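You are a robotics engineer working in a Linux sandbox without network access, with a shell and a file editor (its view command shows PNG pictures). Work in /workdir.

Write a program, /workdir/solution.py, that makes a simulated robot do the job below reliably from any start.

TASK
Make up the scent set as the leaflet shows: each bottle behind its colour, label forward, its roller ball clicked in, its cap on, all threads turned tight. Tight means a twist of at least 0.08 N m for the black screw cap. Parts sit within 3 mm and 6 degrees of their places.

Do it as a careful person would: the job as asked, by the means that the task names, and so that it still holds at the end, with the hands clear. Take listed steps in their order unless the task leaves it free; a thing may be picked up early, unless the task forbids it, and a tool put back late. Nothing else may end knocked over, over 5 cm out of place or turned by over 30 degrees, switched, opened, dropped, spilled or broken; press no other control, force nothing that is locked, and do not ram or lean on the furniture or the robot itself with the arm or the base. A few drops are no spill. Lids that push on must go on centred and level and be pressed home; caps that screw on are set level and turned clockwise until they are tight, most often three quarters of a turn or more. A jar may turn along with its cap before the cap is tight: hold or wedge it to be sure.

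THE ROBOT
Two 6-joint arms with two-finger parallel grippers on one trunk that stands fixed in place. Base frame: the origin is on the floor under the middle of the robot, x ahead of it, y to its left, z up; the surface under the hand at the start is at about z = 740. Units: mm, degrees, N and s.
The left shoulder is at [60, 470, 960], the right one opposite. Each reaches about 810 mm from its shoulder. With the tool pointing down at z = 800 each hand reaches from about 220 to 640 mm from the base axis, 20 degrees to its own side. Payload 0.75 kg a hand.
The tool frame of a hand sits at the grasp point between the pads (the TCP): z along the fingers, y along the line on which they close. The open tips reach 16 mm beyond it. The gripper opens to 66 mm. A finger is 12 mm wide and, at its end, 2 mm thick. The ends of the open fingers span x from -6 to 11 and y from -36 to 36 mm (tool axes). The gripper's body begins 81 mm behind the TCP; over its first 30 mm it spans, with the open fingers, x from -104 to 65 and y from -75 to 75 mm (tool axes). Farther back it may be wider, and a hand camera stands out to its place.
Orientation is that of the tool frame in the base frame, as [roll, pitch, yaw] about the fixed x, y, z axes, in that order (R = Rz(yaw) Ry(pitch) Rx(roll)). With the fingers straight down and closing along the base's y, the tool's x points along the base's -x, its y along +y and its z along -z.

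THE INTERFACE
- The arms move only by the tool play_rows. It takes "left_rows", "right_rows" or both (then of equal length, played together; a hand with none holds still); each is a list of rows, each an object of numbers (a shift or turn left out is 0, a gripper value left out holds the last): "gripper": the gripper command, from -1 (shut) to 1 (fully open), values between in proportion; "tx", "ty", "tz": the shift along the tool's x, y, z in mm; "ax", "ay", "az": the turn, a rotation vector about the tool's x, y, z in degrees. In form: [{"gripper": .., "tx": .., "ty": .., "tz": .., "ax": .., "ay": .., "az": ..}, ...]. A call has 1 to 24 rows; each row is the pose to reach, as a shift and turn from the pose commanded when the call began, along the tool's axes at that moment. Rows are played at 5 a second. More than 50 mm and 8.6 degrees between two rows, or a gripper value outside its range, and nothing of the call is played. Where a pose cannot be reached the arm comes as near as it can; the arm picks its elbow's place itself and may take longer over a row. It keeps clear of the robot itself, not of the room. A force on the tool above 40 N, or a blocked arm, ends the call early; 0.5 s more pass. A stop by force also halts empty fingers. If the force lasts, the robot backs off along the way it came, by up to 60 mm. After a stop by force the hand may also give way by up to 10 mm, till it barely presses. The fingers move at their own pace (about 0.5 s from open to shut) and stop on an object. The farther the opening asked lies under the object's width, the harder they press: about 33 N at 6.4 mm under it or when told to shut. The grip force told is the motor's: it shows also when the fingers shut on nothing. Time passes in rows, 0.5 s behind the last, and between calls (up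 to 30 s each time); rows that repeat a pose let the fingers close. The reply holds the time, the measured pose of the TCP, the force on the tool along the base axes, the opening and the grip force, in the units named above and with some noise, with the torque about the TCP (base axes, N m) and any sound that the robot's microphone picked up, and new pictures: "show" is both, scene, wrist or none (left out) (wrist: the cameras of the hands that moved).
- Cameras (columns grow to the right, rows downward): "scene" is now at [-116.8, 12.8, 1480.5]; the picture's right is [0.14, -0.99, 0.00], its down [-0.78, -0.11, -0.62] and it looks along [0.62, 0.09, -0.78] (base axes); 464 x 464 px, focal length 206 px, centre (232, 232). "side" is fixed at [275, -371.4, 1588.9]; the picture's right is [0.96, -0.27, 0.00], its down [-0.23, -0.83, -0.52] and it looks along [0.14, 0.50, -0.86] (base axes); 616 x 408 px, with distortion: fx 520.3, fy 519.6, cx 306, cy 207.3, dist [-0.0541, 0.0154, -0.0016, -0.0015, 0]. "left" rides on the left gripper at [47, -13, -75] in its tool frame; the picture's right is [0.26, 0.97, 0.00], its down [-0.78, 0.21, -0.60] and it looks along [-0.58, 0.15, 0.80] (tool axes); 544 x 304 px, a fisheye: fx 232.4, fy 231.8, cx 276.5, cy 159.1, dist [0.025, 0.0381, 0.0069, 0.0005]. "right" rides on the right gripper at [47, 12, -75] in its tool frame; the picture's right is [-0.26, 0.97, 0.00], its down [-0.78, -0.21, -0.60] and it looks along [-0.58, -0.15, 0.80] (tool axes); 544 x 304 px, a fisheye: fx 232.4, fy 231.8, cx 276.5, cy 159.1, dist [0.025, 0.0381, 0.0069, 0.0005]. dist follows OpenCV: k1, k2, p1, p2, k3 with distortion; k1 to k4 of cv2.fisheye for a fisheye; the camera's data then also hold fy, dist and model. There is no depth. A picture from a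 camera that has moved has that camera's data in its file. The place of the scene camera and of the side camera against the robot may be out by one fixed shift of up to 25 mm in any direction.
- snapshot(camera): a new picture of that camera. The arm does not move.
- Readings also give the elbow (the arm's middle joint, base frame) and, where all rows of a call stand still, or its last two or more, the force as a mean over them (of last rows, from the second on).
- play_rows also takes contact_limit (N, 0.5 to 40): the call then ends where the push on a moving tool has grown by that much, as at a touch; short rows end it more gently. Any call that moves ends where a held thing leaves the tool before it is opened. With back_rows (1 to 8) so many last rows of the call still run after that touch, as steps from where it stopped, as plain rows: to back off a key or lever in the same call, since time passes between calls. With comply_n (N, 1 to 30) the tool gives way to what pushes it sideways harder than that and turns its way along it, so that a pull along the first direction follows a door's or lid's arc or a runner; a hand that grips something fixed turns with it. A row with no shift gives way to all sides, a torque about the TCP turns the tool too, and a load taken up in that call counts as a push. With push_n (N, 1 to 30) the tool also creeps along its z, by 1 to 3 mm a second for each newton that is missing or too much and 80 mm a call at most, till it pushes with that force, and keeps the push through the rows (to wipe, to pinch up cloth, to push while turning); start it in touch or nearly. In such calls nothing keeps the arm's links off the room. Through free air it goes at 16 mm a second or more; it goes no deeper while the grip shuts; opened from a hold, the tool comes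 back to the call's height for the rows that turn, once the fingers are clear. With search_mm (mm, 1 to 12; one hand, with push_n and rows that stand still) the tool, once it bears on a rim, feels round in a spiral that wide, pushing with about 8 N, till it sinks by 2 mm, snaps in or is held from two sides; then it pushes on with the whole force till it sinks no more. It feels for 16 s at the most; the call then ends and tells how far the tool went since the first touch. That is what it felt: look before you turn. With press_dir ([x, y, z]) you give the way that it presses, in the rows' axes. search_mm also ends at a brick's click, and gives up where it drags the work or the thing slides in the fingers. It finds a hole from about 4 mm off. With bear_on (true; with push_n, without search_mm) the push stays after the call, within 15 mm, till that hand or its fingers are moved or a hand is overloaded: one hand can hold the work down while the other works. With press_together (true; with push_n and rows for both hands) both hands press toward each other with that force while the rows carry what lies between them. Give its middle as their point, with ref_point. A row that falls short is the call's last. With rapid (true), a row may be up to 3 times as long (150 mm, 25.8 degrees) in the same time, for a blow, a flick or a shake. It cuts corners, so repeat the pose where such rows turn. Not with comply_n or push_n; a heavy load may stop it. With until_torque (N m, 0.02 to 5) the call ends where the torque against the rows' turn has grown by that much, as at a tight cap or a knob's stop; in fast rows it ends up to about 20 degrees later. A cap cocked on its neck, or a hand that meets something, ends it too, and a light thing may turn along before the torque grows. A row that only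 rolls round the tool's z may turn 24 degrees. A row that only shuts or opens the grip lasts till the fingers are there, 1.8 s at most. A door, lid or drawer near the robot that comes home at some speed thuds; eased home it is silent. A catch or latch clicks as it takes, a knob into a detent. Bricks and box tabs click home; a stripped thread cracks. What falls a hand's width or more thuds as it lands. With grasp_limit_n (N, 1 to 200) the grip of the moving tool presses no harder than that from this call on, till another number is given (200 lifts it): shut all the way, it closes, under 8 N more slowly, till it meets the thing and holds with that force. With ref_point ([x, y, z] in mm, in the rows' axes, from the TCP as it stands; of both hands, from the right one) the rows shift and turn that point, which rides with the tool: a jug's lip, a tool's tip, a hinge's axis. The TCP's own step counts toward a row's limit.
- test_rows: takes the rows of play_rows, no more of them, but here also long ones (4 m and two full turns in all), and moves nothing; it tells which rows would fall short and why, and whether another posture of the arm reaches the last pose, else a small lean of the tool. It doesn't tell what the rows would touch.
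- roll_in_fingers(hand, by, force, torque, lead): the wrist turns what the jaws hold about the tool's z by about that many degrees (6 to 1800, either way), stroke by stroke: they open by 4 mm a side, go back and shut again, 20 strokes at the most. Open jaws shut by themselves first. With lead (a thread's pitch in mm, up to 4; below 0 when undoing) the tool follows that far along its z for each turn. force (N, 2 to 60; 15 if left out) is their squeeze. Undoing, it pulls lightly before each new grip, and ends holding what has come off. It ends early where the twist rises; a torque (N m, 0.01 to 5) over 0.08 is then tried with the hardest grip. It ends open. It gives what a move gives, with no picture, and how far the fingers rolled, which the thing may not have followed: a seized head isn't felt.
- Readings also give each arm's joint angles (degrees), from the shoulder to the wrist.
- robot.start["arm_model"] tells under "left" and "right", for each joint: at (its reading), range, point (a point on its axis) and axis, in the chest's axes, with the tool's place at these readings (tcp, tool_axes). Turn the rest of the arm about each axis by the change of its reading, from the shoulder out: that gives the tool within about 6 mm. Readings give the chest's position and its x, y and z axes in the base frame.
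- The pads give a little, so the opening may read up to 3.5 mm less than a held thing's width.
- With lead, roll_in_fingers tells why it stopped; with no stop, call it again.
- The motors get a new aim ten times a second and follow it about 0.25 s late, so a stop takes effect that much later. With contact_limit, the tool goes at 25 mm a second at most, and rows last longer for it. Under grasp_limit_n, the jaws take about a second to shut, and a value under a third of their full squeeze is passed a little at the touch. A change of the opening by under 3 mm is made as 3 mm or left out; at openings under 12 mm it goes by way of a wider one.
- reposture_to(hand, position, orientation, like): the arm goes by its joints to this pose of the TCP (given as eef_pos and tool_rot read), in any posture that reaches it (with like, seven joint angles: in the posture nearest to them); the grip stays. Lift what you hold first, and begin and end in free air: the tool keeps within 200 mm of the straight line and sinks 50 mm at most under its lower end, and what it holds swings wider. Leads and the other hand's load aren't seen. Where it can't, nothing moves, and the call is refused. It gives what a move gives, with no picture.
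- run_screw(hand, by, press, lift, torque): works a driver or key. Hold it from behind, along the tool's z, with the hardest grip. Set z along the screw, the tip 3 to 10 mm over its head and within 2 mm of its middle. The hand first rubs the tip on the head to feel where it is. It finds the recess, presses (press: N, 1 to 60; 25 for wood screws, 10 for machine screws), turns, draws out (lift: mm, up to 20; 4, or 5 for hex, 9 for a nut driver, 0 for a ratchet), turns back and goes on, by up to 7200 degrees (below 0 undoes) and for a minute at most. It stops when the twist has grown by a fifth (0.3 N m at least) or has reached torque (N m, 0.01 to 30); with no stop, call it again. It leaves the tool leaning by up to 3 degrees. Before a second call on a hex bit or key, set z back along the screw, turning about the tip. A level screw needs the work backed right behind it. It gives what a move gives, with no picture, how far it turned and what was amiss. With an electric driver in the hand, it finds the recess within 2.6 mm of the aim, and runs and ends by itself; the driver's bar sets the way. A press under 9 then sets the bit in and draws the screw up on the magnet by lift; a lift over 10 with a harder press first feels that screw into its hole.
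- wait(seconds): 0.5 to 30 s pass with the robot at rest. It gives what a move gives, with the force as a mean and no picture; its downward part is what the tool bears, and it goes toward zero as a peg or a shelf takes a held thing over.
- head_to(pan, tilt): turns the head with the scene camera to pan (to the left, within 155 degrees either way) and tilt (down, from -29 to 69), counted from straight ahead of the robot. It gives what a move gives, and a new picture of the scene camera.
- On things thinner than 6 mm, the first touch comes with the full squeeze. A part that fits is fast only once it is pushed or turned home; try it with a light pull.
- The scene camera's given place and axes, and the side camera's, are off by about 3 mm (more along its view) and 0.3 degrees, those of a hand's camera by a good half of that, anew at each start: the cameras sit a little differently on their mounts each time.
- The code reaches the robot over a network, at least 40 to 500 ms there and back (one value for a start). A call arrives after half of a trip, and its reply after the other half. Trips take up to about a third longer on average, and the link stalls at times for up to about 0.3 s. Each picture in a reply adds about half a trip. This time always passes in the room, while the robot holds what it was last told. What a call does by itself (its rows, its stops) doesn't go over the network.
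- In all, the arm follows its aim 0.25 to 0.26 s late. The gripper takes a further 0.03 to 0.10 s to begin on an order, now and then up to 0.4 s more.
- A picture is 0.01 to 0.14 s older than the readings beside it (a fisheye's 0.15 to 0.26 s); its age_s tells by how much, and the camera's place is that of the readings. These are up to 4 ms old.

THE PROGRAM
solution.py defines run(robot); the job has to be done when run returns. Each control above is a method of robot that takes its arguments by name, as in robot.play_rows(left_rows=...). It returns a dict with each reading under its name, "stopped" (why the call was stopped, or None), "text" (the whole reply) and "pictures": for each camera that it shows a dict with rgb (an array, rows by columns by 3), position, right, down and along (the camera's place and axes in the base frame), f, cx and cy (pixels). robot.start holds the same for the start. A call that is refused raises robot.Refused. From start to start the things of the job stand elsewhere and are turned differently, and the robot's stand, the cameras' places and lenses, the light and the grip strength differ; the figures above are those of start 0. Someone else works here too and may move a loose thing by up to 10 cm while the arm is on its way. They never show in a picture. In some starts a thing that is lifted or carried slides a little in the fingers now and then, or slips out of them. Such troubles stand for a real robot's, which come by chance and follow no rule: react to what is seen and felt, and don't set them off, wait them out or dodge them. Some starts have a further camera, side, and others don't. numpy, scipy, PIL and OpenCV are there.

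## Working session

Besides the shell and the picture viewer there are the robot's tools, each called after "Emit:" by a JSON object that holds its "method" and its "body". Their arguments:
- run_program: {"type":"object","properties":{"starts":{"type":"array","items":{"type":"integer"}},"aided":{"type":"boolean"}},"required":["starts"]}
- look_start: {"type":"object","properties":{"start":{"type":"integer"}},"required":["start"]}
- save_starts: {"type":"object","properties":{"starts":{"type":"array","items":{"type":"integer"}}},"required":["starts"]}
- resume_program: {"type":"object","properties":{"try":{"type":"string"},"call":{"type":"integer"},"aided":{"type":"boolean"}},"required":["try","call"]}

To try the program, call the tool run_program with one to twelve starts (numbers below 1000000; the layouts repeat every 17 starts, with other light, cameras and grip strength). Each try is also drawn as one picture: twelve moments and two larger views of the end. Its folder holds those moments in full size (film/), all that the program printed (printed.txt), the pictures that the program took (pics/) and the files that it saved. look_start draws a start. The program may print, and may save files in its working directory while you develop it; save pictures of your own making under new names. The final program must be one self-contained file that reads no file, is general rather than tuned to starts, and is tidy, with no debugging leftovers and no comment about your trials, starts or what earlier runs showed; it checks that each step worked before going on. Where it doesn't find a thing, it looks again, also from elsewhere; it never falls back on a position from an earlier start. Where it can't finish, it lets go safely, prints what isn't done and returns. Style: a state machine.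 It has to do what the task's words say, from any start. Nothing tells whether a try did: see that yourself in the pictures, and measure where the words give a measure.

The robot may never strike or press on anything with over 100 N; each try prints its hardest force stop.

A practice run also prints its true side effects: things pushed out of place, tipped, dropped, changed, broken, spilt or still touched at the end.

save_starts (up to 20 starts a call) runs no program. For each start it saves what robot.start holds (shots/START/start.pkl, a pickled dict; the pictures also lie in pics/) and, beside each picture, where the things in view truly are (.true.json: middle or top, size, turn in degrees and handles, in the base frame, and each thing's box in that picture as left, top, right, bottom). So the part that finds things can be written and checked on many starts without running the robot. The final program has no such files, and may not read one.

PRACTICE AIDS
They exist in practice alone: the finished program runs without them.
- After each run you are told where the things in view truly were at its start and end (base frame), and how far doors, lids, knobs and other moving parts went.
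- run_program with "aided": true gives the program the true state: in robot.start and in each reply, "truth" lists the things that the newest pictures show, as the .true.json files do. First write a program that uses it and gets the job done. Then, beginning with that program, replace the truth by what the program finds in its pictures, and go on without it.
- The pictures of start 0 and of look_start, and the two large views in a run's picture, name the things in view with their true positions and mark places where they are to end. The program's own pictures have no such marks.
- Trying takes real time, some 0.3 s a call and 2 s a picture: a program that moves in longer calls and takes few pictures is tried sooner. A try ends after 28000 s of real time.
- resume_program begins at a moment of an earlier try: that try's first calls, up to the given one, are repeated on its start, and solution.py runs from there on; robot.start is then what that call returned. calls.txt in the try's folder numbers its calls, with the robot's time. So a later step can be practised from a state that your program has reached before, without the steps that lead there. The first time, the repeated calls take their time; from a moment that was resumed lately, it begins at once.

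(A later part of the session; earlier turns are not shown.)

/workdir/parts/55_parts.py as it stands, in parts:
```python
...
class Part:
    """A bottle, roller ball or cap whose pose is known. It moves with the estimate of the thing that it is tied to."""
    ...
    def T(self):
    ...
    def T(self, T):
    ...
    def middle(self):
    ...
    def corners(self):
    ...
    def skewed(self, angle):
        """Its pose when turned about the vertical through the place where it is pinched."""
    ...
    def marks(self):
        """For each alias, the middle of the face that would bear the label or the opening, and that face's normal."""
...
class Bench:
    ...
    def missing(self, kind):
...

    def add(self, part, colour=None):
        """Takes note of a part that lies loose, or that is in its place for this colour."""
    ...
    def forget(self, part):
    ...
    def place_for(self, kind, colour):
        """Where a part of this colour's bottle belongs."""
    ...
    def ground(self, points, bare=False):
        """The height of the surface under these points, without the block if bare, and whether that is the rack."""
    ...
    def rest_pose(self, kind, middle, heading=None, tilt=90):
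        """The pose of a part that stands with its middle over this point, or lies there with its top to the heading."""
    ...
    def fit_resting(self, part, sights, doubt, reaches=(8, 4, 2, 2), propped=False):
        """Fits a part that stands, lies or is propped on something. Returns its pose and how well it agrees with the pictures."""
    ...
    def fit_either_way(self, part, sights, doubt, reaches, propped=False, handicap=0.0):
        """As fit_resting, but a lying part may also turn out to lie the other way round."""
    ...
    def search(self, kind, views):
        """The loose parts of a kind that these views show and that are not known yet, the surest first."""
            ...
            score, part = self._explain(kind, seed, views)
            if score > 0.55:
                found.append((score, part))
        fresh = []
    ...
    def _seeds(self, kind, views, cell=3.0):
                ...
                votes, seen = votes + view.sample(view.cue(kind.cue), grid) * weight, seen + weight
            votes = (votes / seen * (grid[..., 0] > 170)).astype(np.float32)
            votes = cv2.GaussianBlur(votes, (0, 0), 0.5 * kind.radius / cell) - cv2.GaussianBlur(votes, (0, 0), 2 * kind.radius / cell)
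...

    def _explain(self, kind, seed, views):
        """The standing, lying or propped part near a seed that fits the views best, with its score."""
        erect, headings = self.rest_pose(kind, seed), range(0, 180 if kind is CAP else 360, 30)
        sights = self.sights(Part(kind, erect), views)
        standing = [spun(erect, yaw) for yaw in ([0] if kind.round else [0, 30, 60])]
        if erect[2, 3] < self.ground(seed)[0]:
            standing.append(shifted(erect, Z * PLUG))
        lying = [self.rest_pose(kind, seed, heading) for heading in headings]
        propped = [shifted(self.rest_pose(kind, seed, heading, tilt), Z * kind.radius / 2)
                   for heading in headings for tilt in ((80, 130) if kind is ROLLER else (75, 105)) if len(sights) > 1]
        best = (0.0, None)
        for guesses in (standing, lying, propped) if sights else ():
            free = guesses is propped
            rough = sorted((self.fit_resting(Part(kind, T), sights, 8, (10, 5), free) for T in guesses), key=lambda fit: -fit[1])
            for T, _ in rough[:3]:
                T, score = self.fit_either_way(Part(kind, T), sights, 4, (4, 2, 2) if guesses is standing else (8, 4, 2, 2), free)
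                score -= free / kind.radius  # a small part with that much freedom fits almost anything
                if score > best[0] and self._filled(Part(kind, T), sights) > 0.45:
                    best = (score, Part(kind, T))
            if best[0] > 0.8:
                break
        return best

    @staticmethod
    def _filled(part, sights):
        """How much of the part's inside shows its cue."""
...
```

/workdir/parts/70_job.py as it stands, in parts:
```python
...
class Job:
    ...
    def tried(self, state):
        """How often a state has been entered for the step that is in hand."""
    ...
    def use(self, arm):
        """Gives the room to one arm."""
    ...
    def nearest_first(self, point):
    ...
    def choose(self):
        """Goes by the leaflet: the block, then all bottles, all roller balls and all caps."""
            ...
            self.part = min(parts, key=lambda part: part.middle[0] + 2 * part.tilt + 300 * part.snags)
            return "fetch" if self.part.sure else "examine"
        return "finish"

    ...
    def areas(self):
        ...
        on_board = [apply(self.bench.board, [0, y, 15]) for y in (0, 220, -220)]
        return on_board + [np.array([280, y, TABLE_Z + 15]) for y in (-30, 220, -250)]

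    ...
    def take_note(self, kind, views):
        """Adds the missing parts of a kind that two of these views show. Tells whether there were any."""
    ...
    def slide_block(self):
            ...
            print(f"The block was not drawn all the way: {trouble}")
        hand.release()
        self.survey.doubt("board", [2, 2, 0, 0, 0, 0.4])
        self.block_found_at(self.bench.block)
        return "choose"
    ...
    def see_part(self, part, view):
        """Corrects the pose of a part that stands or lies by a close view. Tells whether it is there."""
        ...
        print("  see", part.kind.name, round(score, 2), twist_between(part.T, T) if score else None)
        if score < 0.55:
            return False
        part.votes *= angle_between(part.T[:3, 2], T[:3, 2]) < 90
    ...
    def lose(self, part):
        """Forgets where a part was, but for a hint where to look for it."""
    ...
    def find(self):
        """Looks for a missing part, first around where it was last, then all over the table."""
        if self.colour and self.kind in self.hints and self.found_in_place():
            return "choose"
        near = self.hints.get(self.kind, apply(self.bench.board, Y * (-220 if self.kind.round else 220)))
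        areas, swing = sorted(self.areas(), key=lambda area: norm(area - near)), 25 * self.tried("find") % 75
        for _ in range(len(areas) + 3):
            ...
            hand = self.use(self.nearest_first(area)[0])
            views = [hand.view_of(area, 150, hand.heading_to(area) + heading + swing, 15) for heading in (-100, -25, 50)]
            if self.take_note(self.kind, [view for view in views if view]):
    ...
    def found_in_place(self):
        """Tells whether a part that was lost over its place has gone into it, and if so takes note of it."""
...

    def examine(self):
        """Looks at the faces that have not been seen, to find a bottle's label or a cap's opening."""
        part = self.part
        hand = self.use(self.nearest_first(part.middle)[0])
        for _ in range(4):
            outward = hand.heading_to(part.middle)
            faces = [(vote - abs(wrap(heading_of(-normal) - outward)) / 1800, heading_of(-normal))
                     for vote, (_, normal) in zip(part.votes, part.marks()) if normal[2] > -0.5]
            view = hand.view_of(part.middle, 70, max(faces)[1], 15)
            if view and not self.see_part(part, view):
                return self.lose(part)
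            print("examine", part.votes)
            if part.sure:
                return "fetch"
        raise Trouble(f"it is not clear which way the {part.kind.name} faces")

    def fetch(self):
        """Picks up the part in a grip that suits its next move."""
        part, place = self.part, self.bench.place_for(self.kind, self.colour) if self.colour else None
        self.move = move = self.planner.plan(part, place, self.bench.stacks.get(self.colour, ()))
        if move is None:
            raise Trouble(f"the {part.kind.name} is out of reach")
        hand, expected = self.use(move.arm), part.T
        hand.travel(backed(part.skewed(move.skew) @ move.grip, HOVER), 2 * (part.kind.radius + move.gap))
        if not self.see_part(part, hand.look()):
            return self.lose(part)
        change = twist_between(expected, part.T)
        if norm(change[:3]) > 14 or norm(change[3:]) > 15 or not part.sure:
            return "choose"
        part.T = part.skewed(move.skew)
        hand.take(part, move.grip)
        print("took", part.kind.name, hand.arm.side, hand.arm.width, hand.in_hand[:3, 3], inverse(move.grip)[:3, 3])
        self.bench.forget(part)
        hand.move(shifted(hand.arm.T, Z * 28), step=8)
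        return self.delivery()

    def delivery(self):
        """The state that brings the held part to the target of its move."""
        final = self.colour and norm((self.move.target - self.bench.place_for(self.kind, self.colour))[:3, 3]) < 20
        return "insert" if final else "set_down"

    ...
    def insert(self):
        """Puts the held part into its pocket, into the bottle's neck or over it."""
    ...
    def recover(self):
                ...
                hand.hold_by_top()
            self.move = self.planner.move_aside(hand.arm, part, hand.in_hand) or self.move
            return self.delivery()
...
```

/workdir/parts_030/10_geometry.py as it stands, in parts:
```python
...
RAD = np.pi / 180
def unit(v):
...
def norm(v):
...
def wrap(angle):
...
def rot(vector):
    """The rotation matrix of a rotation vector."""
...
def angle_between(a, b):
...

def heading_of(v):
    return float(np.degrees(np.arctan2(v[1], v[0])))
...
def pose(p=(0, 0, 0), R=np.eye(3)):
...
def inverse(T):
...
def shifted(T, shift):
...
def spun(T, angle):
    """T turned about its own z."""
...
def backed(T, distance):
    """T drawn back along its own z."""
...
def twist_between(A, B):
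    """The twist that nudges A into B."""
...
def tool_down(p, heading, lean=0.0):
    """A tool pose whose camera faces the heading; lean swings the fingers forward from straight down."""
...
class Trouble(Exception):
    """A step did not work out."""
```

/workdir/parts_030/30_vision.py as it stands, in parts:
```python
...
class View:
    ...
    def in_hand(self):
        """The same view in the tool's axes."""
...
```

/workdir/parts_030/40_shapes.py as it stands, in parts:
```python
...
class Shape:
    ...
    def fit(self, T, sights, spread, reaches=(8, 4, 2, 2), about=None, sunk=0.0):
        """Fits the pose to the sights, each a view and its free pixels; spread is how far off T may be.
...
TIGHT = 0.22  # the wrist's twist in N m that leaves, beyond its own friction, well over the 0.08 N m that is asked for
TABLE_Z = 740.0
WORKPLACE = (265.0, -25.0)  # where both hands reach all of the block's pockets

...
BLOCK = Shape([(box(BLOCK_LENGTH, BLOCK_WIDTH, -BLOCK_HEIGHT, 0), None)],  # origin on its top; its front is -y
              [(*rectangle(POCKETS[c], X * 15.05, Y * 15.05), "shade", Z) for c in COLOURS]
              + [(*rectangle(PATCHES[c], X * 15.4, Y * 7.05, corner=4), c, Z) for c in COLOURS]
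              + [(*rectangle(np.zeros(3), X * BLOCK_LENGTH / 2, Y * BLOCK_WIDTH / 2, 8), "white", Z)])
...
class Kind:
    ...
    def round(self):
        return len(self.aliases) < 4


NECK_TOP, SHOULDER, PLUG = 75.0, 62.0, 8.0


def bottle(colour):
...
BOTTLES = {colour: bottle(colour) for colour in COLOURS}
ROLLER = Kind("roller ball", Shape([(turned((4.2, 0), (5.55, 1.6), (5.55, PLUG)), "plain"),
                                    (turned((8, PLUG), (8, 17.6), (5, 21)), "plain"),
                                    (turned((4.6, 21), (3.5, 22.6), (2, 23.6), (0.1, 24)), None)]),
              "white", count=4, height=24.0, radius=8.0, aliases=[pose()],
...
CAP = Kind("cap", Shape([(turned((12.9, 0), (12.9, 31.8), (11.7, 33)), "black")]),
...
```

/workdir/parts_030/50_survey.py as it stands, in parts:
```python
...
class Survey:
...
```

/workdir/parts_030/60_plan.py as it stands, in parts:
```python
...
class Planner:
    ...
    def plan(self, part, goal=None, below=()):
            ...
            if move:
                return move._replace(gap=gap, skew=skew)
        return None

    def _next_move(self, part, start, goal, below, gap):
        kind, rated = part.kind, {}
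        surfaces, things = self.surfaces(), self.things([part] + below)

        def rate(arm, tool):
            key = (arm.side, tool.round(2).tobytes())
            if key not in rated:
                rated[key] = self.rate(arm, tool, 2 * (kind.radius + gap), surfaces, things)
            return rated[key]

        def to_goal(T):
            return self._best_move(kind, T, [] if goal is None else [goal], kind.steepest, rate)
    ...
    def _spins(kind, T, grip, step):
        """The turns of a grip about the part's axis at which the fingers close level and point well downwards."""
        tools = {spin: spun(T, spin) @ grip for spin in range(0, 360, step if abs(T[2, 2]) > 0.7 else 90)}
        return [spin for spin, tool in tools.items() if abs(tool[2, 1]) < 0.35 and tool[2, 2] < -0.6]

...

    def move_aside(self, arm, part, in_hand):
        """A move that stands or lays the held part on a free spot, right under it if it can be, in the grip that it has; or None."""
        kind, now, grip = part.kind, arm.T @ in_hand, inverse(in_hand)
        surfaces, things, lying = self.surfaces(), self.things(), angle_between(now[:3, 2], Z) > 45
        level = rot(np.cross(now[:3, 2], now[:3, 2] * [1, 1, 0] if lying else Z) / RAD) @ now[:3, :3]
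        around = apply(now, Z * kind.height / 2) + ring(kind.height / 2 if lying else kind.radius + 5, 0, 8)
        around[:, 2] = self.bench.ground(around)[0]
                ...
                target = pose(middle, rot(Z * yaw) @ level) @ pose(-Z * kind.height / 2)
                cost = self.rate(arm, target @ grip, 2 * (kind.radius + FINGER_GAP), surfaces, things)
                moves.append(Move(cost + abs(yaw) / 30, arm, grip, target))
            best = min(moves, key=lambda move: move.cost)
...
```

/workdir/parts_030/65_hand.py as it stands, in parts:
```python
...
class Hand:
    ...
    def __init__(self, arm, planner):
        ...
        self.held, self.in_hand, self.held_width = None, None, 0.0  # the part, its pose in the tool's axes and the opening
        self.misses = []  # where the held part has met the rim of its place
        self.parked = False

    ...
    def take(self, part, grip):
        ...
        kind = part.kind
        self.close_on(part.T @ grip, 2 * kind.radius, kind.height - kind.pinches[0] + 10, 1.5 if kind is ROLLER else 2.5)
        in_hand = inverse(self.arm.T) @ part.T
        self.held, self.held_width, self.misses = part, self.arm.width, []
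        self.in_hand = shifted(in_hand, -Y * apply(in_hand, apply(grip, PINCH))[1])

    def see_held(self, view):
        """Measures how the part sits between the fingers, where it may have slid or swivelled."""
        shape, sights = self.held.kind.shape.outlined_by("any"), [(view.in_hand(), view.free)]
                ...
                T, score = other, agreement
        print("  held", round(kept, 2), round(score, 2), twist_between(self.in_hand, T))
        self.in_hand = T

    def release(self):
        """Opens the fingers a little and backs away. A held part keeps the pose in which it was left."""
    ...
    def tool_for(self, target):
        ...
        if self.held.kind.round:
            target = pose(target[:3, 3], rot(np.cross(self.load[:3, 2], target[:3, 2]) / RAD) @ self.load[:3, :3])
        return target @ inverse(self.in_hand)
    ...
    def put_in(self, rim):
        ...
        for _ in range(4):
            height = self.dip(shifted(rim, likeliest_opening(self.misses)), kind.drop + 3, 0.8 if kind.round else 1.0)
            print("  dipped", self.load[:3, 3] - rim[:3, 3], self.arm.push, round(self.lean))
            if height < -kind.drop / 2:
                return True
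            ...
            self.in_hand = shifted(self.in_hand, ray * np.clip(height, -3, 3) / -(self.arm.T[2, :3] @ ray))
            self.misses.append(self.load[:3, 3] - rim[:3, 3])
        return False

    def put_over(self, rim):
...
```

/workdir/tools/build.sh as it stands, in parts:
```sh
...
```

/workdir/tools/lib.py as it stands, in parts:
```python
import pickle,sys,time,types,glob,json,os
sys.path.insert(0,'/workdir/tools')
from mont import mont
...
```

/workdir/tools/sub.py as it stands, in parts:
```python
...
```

```bash
cd /workdir; for d in runs/02[89]_* runs/030_*; do awk -v d=$d '/ ==/{s=$3" "$4} /took/{t=$3" "$4} /  held/{ if ($4<0.6) print d,$1,s,t,$4}' $d/out.txt; done | cut -c6-; grep -E "dipped|took roller" runs/030_start209/out.txt | cut -c1-70 | sed -n 5,32p
```

```text
028_start191 [322] insert orange roller ball 0.57
028_start196 [46] set_down None cap right 0.5
028_start201 [52] set_down None roller ball 0.42
028_start201 [54] set_down None roller ball 0.44
029_start188 [249] insert orange roller ball 0.57
029_start190 [185] insert pink roller ball 0.33
029_start192 [200] insert pink roller ball 0.55
029_start198 [253] insert orange roller ball 0.57
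029_start200 [47] set_down None cap right 0.58
029_start203 [163] set_down green green bottle 0.32
029_start203 [165] set_down green green bottle 0.36
029_start203 [617] insert purple roller ball 0.26
029_start203 [619] insert purple roller ball 0.43
030_start190 [355] insert orange roller ball 0.55
030_start190 [357] insert orange roller ball 0.45
030_start203 [114] set_down green green bottle 0.2
030_start203 [116] set_down green green bottle 0.2
030_start203 [295] insert purple roller ball 0.55
030_start203 [297] insert purple roller ball 0.5
[227] took roller ball right 14.3 [-1.32  0.04 25.62] [-1.91 -0.   26.
[236]   dipped [0.4  2.25 0.34] 7.6 12
[240]   dipped [ 0.44 -0.57 -5.87] 4.2 12
[257] took roller ball right 14.6 [-3.08  0.16 26.96] [-1.91  0.   26.
[266]   dipped [ 0.5   1.07 -0.05] 13.5 13
[269]   dipped [0.85 1.7  0.4 ] 11.6 12
[273]   dipped [-0.25  1.24  0.3 ] 13.0 12
[276]   dipped [-0.39  1.68  0.09] 10.8 12
[284]   dipped [-0.05 -1.6  -6.22] 5.8 10
[299] took roller ball right 14.3 [-2.86  0.04 27.03] [-1.91 -0.   26.
[341] took roller ball left 14.3 [-12.73  -0.1   14.53] [-12.92   0.  
[356] took roller ball left 14.3 [11.05  0.07 22.6 ] [11.4   0.   22.3
[395] took roller ball left 14.6 [-1.76  0.04 27.22] [-1.91 -0.   26.6
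[403]   dipped [ 0.    1.35 -6.64] 3.2 11
[419] took roller ball right 14.3 [-4.59  0.08 25.81] [-4.69 -0.   25.
[427]   dipped [ 1.14 -1.36 -2.03] 13.9 23
[433]   dipped [1.22 0.82 0.64] 17.5 22
[443]   dipped [ 0.19  0.41 -0.23] 13.0 24
[446]   dipped [-1.   -0.56 -0.04] 14.1 24
[452]   dipped [ 0.92 -0.58 -0.58] 13.3 25
[463]   dipped [-0.87  1.97  0.52] 13.9 25
[466]   dipped [-0.44  1.77 -0.02] 14.2 25
[471]   dipped [-1.25  0.85 -0.29] 13.0 25
[479]   dipped [-0.3  -1.16 -0.43] 14.6 25
[482]   dipped [0.83 1.16 0.29] 12.8 25
[487]   dipped [-0.9   0.53 -0.15] 13.5 25
[491]   dipped [2.27 0.38 0.22] 15.2 25
[508] took roller ball right 14.3 [-0.69 -0.05 27.01] [-1.91  0.   26.
```

```bash
cd /workdir; cat > /tmp/p.py <<'EOF'
import sys; sys.path.insert(0,'/workdir/tools')
from sub import *
f='/workdir/parts/40_shapes.py'
sub(f,('''        return len(self.aliases) < 4
''','''        return len(self.aliases) < 4

    def width_in(self, grip):
        """Its width between the fingers, for the tool's pose in its own axes."""
        return self.height if abs(grip[2, 1]) > 0.7 else 2 * self.radius
'''))
f='/workdir/parts/65_hand.py'
sub(f,('''        self.close_on(part.T @ grip, 2 * kind.radius, kind''','''        self.close_on(part.T @ grip, kind.width_in(grip), kind'''),
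('''        self.misses = []  # where the held part has met the rim of its place
''','''        self.misses, self.drift = [], np.zeros(3)  # where the held part has met the rim of its place, and how far off the aim
'''),
('''        self.held, self.held_width, self.misses = part, self.arm.width, []
''','''        self.held, self.held_width, self.misses, self.drift = part, self.arm.width, [], np.zeros(3)
'''),
('''        """Measures how the part sits between the fingers, where it may have slid or swivelled."""''',
'''        """Measures how the part sits between the fingers, where it may have slid or swivelled. Returns how well it fits."""'''),
('''twist_between(self.in_hand, T))
        self.in_hand = T
''','''twist_between(self.in_hand, T))
        self.in_hand = T
        return score
'''),
('''            height = self.dip(shifted(rim, likeliest_opening(self.misses)), kind.drop + 3, 0.8 if kind.round else 1.0)
''','''            aim = likeliest_opening(self.misses) - self.drift
            height = self.dip(shifted(rim, aim), kind.drop + 3, 0.8 if kind.round else 1.0)
'''),
('''self.arm.push, round(self.lean))
            if height <''','''aim, self.arm.push, round(self.lean))
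            if height <'''),
('''            self.misses.append(self.load[:3, 3] - rim[:3, 3])
''','''            self.misses.append(self.load[:3, 3] - rim[:3, 3])
            self.drift += (np.clip(self.misses[-1] - aim, -2, 2) - self.drift) * [0.35, 0.35, 0]
'''))
f='/workdir/parts/60_plan.py'
sub(f,('''                return move._replace(gap=gap, skew=skew)
        return None
''','''                return move._replace(gap=gap, skew=skew)
        return self._endwise_move(part) if lying else None

    def _endwise_move(self, part):
        """A move that takes a lying round part by its two ends, away from a wall that it lies against; or None."""
        surfaces, things = self.surfaces(), self.things([part])
        for lean, arm, across in itertools.product((0, 15, -15, 30, -30), self.arms, (90, -90)):
            tool = tool_down(part.middle, heading_of(part.T[:3, 2]) + across, lean) @ pose(-PINCH)
            if self.rate(arm, tool, part.kind.height + 2 * FINGER_GAP, surfaces, things) < np.inf:
                move = self.move_aside(arm, part, part.T, inverse(part.T) @ tool)
                if move:
                    return move
        return None
'''),
('''    def move_aside(self, arm, part, in_hand):
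        """A move that stands or lays the held part on a free spot, right under it if it can be, in the grip that it has; or None."""
        kind, now, grip = part.kind, arm.T @ in_hand, inverse(in_hand)
        surfaces, things, lying = self.surfaces(), self.things(), angle_between(now[:3, 2], Z) > 45
''','''    def move_aside(self, arm, part, now, grip):
        """A move that stands or lays a part on a free spot in a given grip, right under its pose if it can be; or None."""
        kind, surfaces, things, lying = part.kind, self.surfaces(), self.things(), angle_between(now[:3, 2], Z) > 45
'''),
('''        level = rot(np.cross(now[:3, 2], now[:3, 2] * [1, 1, 0] if lying else Z) / RAD) @ now[:3, :3]
''','''        level = swing(now[:3, 2], now[:3, 2] * [1, 1, 0] if lying else Z) @ now[:3, :3]
'''),
('''target @ grip, 2 * (kind.radius + FINGER_GAP), surfaces, things)
                moves''','''target @ grip, kind.width_in(grip) + 2 * FINGER_GAP, surfaces, things)
                moves'''),
('''at which the fingers close level and point well downwards''','''at which the fingers close about level and point well downwards'''),
('abs(tool[2, 1]) < 0.35 and','abs(tool[2, 1]) < (0.35 if kind.round else 0.6) and'))
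sub('/workdir/parts/10_geometry.py',('''def heading_of(v):''','''def swing(a, b):
    """The least rotation that takes the direction a to b."""
    return rot(unit(np.cross(a, b)) * angle_between(a, b))


def heading_of(v):'''))
sub('/workdir/parts/65_hand.py',('rot(np.cross(self.load[:3, 2], target[:3, 2]) / RAD) @','swing(self.load[:3, 2], target[:3, 2]) @'))
f='/workdir/parts/70_job.py'
sub(f,('''            return "fetch" if self.part.sure else "examine"
        return "finish"''','''            return "examine"
        return "finish"'''),
('''                    return "fetch" if self.part.sure else "examine"
''','''                    return "examine"
'''),
('''        return on_board + [np.array([280, y, TABLE_Z + 15]) for y in (-30, 220, -250)]''',
'''        on_table = [(280, -30), (280, 220), (280, -250), (400, 480), (400, -480)]
        return on_board + [np.array([x, y, TABLE_Z + 15]) for x, y in on_table]'''),
('''        if score < 0.55:
            return False''','''        if score < (0.55 if part.kind.round or part.tilt < 45 else 0.42):  # a lying bottle's sides mirror the table
            return False'''),
('''        if self.colour and self.kind in self.hints and self.found_in_place():''',
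'''        if not self.bench.missing(self.kind) or self.colour and self.kind in self.hints and self.found_in_place():'''),
('''        areas, swing = sorted(''','''        areas, turn = sorted('''),('heading + swing, 15)','heading + turn, 15)'),
('''self.planner.move_aside(hand.arm, part, hand.in_hand)''','''self.planner.move_aside(hand.arm, part, hand.load, inverse(hand.in_hand))'''))
between(f,'    def examine(','    def delivery(','''    def examine(self):
        """Looks at the faces that have not been seen, to find a bottle's label or a cap's opening."""
        part = self.part
        for turn in (0, 0, 30, -30, 50):
            if part.sure or part.tilt > 45 and part.kind is not CAP:
                break
            hand = self.use(self.nearest_first(part.middle)[0])
            outward = hand.heading_to(part.middle)
            faces = [(vote - abs(wrap(heading_of(-normal) - outward)) / 1800, heading_of(-normal))
                     for vote, (_, normal) in zip(part.votes, part.marks()) if normal[2] > -0.5]
            view = hand.view_of(part.middle, 70, max(faces)[1] + turn, 15)
            if view and not self.see_part(part, view):
                return self.lose(part)
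            print("examine", part.votes)
        return "fetch"

    def next_move(self):
        """The part to move and its move. What cannot be made out goes to a free spot first, and so does what is in the way."""
        part, stack = self.part, self.bench.stacks.get(self.colour, ())
        move = self.planner.plan(part, self.bench.place_for(self.kind, self.colour) if self.colour and part.sure else None, stack)
        others = self.bench.neighbours(part)
        while move is None and others:
            part = others.pop(0)
            move = self.planner.plan(part)
        if move is None or self.tried("fetch") > 16:
            raise Trouble(f"the {self.kind.name} cannot be taken in a grip that will do")
        return part, move

    def fetch(self):
        """Picks up a part in a grip that suits its next move."""
        self.part, self.move = part, move = self.next_move()
        hand, expected, was_sure = self.use(move.arm), part.T, part.sure
        hand.travel(backed(part.skewed(move.skew) @ move.grip, HOVER), part.kind.width_in(move.grip) + 2 * move.gap)
        if not self.see_part(part, hand.look()):
            return self.lose(part)
        change = twist_between(expected, part.T)
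        if norm(change[:3]) > 14 or norm(change[3:]) > 15 or part.sure != was_sure:
            return "choose"
        part.T = part.skewed(move.skew)
        hand.take(part, move.grip)
        print("took", part.kind.name, hand.arm.side, hand.arm.width, hand.in_hand[:3, 3], inverse(move.grip)[:3, 3])
        self.bench.forget(part)
        taken_at = hand.arm.T
        hand.move(shifted(taken_at, Z * 28), step=8)
        if part.tilt > 45 and self.tried("fetch") < 4 and hand.see_held(hand.look()) < 0.4:
            hand.move(shifted(taken_at, Z), step=8)
            raise Trouble(f"the {part.kind.name} did not lie as it seemed to")
        return self.delivery()

''')
sub('/workdir/parts/55_parts.py',('''    def add(self, part, colour=None):''','''    def neighbours(self, part):
        """The loose parts that may be in the way of a hand which takes this one, the nearest first."""
        others = sorted(self.loose, key=lambda other: norm(other.middle - part.middle))
        return [other for other in others if other is not part and norm(other.middle - part.middle) < 90]

    def add(self, part, colour=None):'''),
('''            if score > 0.55:
                found''','''            if score > (0.55 if kind.round else 0.5):
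                found'''))
EOF
python3 /tmp/p.py; cat > tools/t_move.py <<'EOF'
# t_move.py RUN call ... : the next move from that state
import sys; sys.path.insert(0,'/workdir/tools')
from lib import *
A=sys.argv[1:]
for run,c in zip(A[::2],A[1::2]):
    job,log=job_at(run,int(c));t=time.time()
    if job.state=='find':
        views=[view_at(job,log,k) for k in [k for k in range(int(c),int(c)+12) if log[k-1][0]=='snapshot'][:3]]
        job.take_note(job.kind,views);job.choose()
    p,m=job.next_move()
    print(run,job.state,job.part.kind.name,job.part.middle,job.part.sure,'->',p.kind.name,p.middle,m.arm.side,'w',p.kind.width_in(m.grip),'tool z',(p.T@m.grip)[:3,2],'y',(p.T@m.grip)[2,1].round(2),'to',m.target[:3,3],m.target[:3,2],'%.1fs'%(time.time()-t))
EOF
python3 tools/t_move.py 030_start203 314 030_start187 155 030_start205 149 030_start209 680 030_start190 304 029_start203 122 | cut -c1-250
```

```text
030_start203 recover roller ball [558.37 -77.5  761.14] True -> cap [ 525.26 -104.57  769.75] right w 25.4 tool z [ 0.18  0.1  -0.98] y -0.0 to [ 290. -230.  740.] [0. 0. 1.] 1.2s
found purple bottle [362.14 106.89 766.58] 77 [ 0.    0.   -0.11 -3.  ]
030_start187 find purple bottle [362.14 106.89 766.58] False -> purple bottle [362.14 106.89 766.58] left w 28.0 tool z [-0.28 -0.61 -0.74] y 0.25 to [290. 170. 740.] [0. 0. 1.] 2.9s
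found purple bottle [331.32  81.9  766.53] 65 [ 1.17  0.   -0.53 -2.08]
030_start205 find purple bottle [331.32  81.9  766.53] True -> purple bottle [331.32  81.9  766.53] left w 28.0 tool z [ 0.3  -0.   -0.95] y -0.0 to [290. 170. 740.] [0. 0. 1.] 3.0s
030_start209 recover cap [349.16 -59.84 750.21] False -> cap [349.16 -59.84 750.21] right w 25.4 tool z [-0.09  0.05 -0.99] y -0.0 to [ 290.  -213.5  752.7] [-0. -1.  0.] 0.2s
found roller ball [487.45 -37.29 775.93] 0 [0.]
030_start190 find roller ball [487.45 -37.29 775.93] True -> roller ball [487.45 -37.29 775.93] right w 16.0 tool z [ 0.18  0.1  -0.98] y -0.0 to [271.68 -51.93 816.19] [0.02 0.   1.  ] 5.9s
found green bottle [350.15  36.01 750.82] 91 [ 0. -2.  0.  0.]
029_start203 find green bottle [350.15  36.01 750.82] False -> green bottle [350.15  36.01 750.82] left w 28.0 tool z [ 0.12 -0.02 -0.99] y -0.0 to [440.49 -13.46 765.98] [0. 1. 0.] 3.2s
```

```bash
cd /workdir; python3 - <<'EOF'
import sys; sys.path.insert(0,'/workdir/tools')
from sub import *
sub('/workdir/parts/70_job.py',('''            raise Trouble(f"the {part.kind.name} did not lie as it seemed to")
''','''            hand.release()
            return self.lose(part)
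'''))
EOF
cat > tools/t_stock.py <<'EOF'
# take_stock replayed: the number of parts that search finds, with no cut at the count
import sys; sys.path.insert(0,'/workdir/tools')
import lib
from lib import *
lib.print=lambda *a:None
for d in sorted(sum([glob.glob(f'/workdir/runs/{r}*') for r in sys.argv[1:]],[])):
    run=os.path.basename(d);st,log,S=load(run);t=time.time()
    (a,n,blob),(b,_,after)=[(s,e) for s,e in zip(S,S[1:]) if s[1]=='take_stock'][0]
    job,old=thaw(blob),thaw(after);calls=[c for c in range(a+1,b+1) if log[c-1][0]=='snapshot'];out=[]
    for side in dict.fromkeys(log[c-1][1]['camera'] for c in calls):
        views=[view_at(job,log,c) for c in calls if log[c-1][1]['camera']==side]
        for v in views: job.survey.update(v,'board',BLOCK.corners(job.bench.block))
        for kind in BOTTLES.values() if side=='left' else (CAP,ROLLER):
            F=job.bench.search(kind,views)
            for p in F[:kind.count]: job.bench.add(p)
            out.append(f"{kind.name[:3]}{len(F)}"+''.join(f" NEW{p.middle.round()}t{p.tilt:.0f}" for p in F if not any(o.kind is kind and norm(o.middle-p.middle)<3 and abs(o.tilt-p.tilt)%180<5 or o.kind is CAP is kind and norm(o.middle-p.middle)<3 for o in old.bench.loose)))
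    print(run,len(old.bench.loose),*out,'%.0fs'%(time.time()-t))
EOF
(python3 tools/t_stock.py 029 > /tmp/a.txt &  python3 tools/t_stock.py 028 030 > /tmp/b.txt; wait); cat /tmp/a.txt /tmp/b.txt | cut -c1-170
```

```text
029_start187 12 cap7 NEW[453.  82. 765.]t90 NEW[536. 103. 765.]t90 NEW[496.  93. 765.]t90 rol4 NEW[ 454. -103.  768.]t12 pin1 gre1 pur1 ora1 13s
029_start188 12 cap4 rol4 pin1 gre1 pur1 ora2 NEW[430. 112. 800.]t90 14s
029_start190 12 cap5 NEW[526. 204. 803.]t0 rol4 NEW[438. -40. 767.]t14 NEW[483. -39. 768.]t13 pin1 gre1 pur1 ora1 15s
029_start192 12 cap4 rol4 pin1 gre1 pur1 ora1 11s
029_start194 12 cap5 NEW[ 527. -137.  769.]t0 NEW[ 476. -127.  769.]t0 NEW[ 576. -124.  769.]t0 NEW[476.  64. 797.]t90 rol4 NEW[483. -63. 768.]t6 NEW[527. -61. 768.]t0 pi
029_start195 12 cap5 NEW[476. 106. 765.]t90 rol4 NEW[ 433. -101.  768.]t13 NEW[478. -99. 768.]t15 pin1 gre1 pur1 ora1 14s
029_start197 12 cap4 rol4 NEW[ 424. -127.  768.]t19 pin1 gre1 pur1 ora1 15s
029_start198 12 pin1 gre1 pur1 ora1 cap4 rol4 NEW[ 411. -178.  769.]t30 10s
029_start199 12 cap4 NEW[ 516. -120.  769.]t0 NEW[ 567. -133.  768.]t0 NEW[ 466. -131.  768.]t0 NEW[ 415. -117.  769.]t0 rol4 NEW[515. -54. 768.]t0 NEW[426. -53. 768.]t17
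029_start200 12 pin1 gre1 pur1 ora1 cap4 rol4 12s
029_start203 12 cap4 rol4 NEW[482. -36. 766.]t17 pin1 gre1 pur1 ora1 13s
028_start189 12 cap6 NEW[585.  59. 765.]t90 NEW[580.  89. 799.]t90 rol4 NEW[ 479. -135.  768.]t13 NEW[ 524. -134.  768.]t18 NEW[ 568. -132.  767.]t18 pin1 gre1 pur1 ora1 
028_start191 12 cap5 NEW[ 162. -102.  753.]t90 rol4 pin1 gre1 pur1 ora1 14s
028_start193 12 cap4 rol4 NEW[474. -60. 768.]t13 NEW[428. -65. 769.]t18 pin1 gre1 pur1 ora1 15s
028_start196 12 cap5 NEW[158. -79. 753.]t90 rol4 NEW[407. -83. 768.]t19 NEW[451. -79. 768.]t18 NEW[495. -74. 767.]t18 pin1 gre1 pur1 ora1 11s
028_start201 11 cap4 rol4 NEW[392. -84. 760.]t90 NEW[ 447. -116.  768.]t20 pin1 gre1 pur1 ora1 12s
028_start202 12 cap4 rol4 NEW[429. -54. 769.]t9 NEW[474. -50. 769.]t13 NEW[518. -45. 767.]t11 pin1 gre1 pur1 ora1 12s
030_start187 12 cap8 NEW[429.  76. 765.]t90 NEW[536. 103. 765.]t90 NEW[511.  97. 765.]t90 NEW[479.  89. 765.]t90 rol4 NEW[ 410. -104.  767.]t9 pin1 gre1 pur1 ora1 13s
030_start190 12 cap5 NEW[524. 207. 799.]t90 rol4 NEW[438. -42. 767.]t12 pin1 gre1 pur1 ora1 14s
030_start203 12 cap4 rol4 NEW[484. -37. 765.]t16 pin1 gre1 pur1 ora1 12s
030_start205 12 cap4 rol4 pin1 gre1 pur1 ora2 NEW[430. 113. 800.]t90 16s
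030_start209 12 cap4 rol4 NEW[ 472. -107.  772.]t0 pin1 gre1 pur1 ora1 14s
```

```bash
cd /workdir; cat > /tmp/p.py <<'EOF'
import sys; sys.path.insert(0,'/workdir/tools')
from sub import *
f='/workdir/parts/55_parts.py'
between(f,'    def _explain(','    @staticmethod\n    def _filled','''    def _explain(self, kind, seed, views):
        """The part near a seed that fits the views best, with its score. The less likely ways to rest have to fit better."""
        erect, headings = self.rest_pose(kind, seed), range(0, 180 if kind is CAP else 360, 30)
        sights = self.sights(Part(kind, erect), views)
        standing = [spun(erect, yaw) for yaw in ([0] if kind.round else [0, 30, 60])]
        beside_hole = [shifted(erect, Z * PLUG)] if erect[2, 3] < self.ground(seed)[0] - 1 else []
        lying = [self.rest_pose(kind, seed, heading) for heading in headings]
        propped = [shifted(self.rest_pose(kind, seed, heading, tilt), Z * kind.radius / 2)
                   for heading in headings for tilt in ((80, 130) if kind is ROLLER else (75, 105)) if len(sights) > 1]
        best = (0.0, None)
        for guesses, handicap in ((standing, 0), (lying, 0), (beside_hole, 0.1), (propped, 1 / kind.radius)) if sights else ():
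            free, reaches = guesses is propped, (4, 2, 2) if guesses is standing or guesses is beside_hole else (8, 4, 2, 2)
            rough = sorted((self.fit_resting(Part(kind, T), sights, 8, (10, 5), free) for T in guesses), key=lambda fit: -fit[1])
            for T, _ in rough[:3]:
                T, score = self.fit_either_way(Part(kind, T), sights, 4, reaches, free)
                part = Part(kind, T)
                as_guessed = part.tilt > 50 if free else guesses is not beside_hole or T[2, 3] > erect[2, 3] + 0.7 * PLUG
                if as_guessed and score - handicap > best[0] and self._filled(part, sights) > 0.45:
                    best = (score - handicap, part)
            if best[0] > 0.8:
                break
        return best

''')
sub(f,('''            if score > (0.55 if kind.round else 0.5):''','''            if score > (0.55 if kind.round else 0.5) and part.middle[0] > TABLE_EDGE:'''),
('grid[..., 0] > 170','grid[..., 0] > TABLE_EDGE'))
sub('/workdir/parts/40_shapes.py',('TABLE_Z = 740.0\n','TABLE_Z, TABLE_EDGE = 740.0, 170.0\n'))
sub('/workdir/tools/t_stock.py',('<3','<5'))
EOF
python3 /tmp/p.py; (python3 tools/t_stock.py 029 > /tmp/a.txt &  python3 tools/t_stock.py 028 030 > /tmp/b.txt; wait); cat /tmp/a.txt /tmp/b.txt | sed 's/pin1 gre1 pur1 ora1//; s/  */ /g' | cut -c5-170
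```

```text
start187 12 cap7 NEW[453. 82. 765.]t90 NEW[536. 103. 765.]t90 NEW[496. 93. 765.]t90 rol4 14s
start188 12 cap4 rol4 pin1 gre1 pur1 ora2 NEW[430. 112. 800.]t90 16s
start190 12 cap5 NEW[526. 204. 803.]t0 rol4 17s
start192 12 cap4 rol4 13s
start194 12 cap5 NEW[476. 64. 797.]t90 rol4 14s
start195 12 cap5 NEW[476. 106. 765.]t90 rol4 17s
start197 12 cap4 rol4 17s
start198 12 cap4 rol4 12s
start199 12 cap4 rol4 15s
start200 12 cap4 rol4 13s
start203 12 cap4 rol4 13s
start189 12 cap6 NEW[585. 59. 765.]t90 NEW[580. 89. 799.]t90 rol4 15s
start191 12 cap4 rol4 16s
start193 12 cap4 rol4 17s
start196 12 cap4 rol4 13s
start201 11 cap4 rol4 NEW[392. -84. 760.]t90 15s
start202 12 cap4 rol4 15s
start187 12 cap8 NEW[429. 76. 765.]t90 NEW[536. 103. 765.]t90 NEW[511. 97. 765.]t90 NEW[479. 89. 765.]t90 rol4 16s
start190 12 cap5 NEW[524. 207. 799.]t90 rol4 16s
start203 12 cap4 rol4 14s
start205 12 cap4 rol4 pin1 gre1 pur1 ora2 NEW[430. 113. 800.]t90 17s
start209 12 cap4 rol4 15s
```

```bash
cd /workdir; N=1 M=3 python3 tools/t_search.py 030_start190 | cut -c1-170; tools/build.sh exp/drop.py
```

```text
start190 180 orange bottle 0.7s | [([511.0, 238.0, 766.0], 90, 86, 0.92)] | true [([512.0, 231.0, 767.0], 90)]
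start190 304 roller ball 6.2s | [([487.0, -37.0, 776.0], 0, 21, 0.84)] | true [([485.0, -43.0, 776.0], 0)]
2329 solution.py
```

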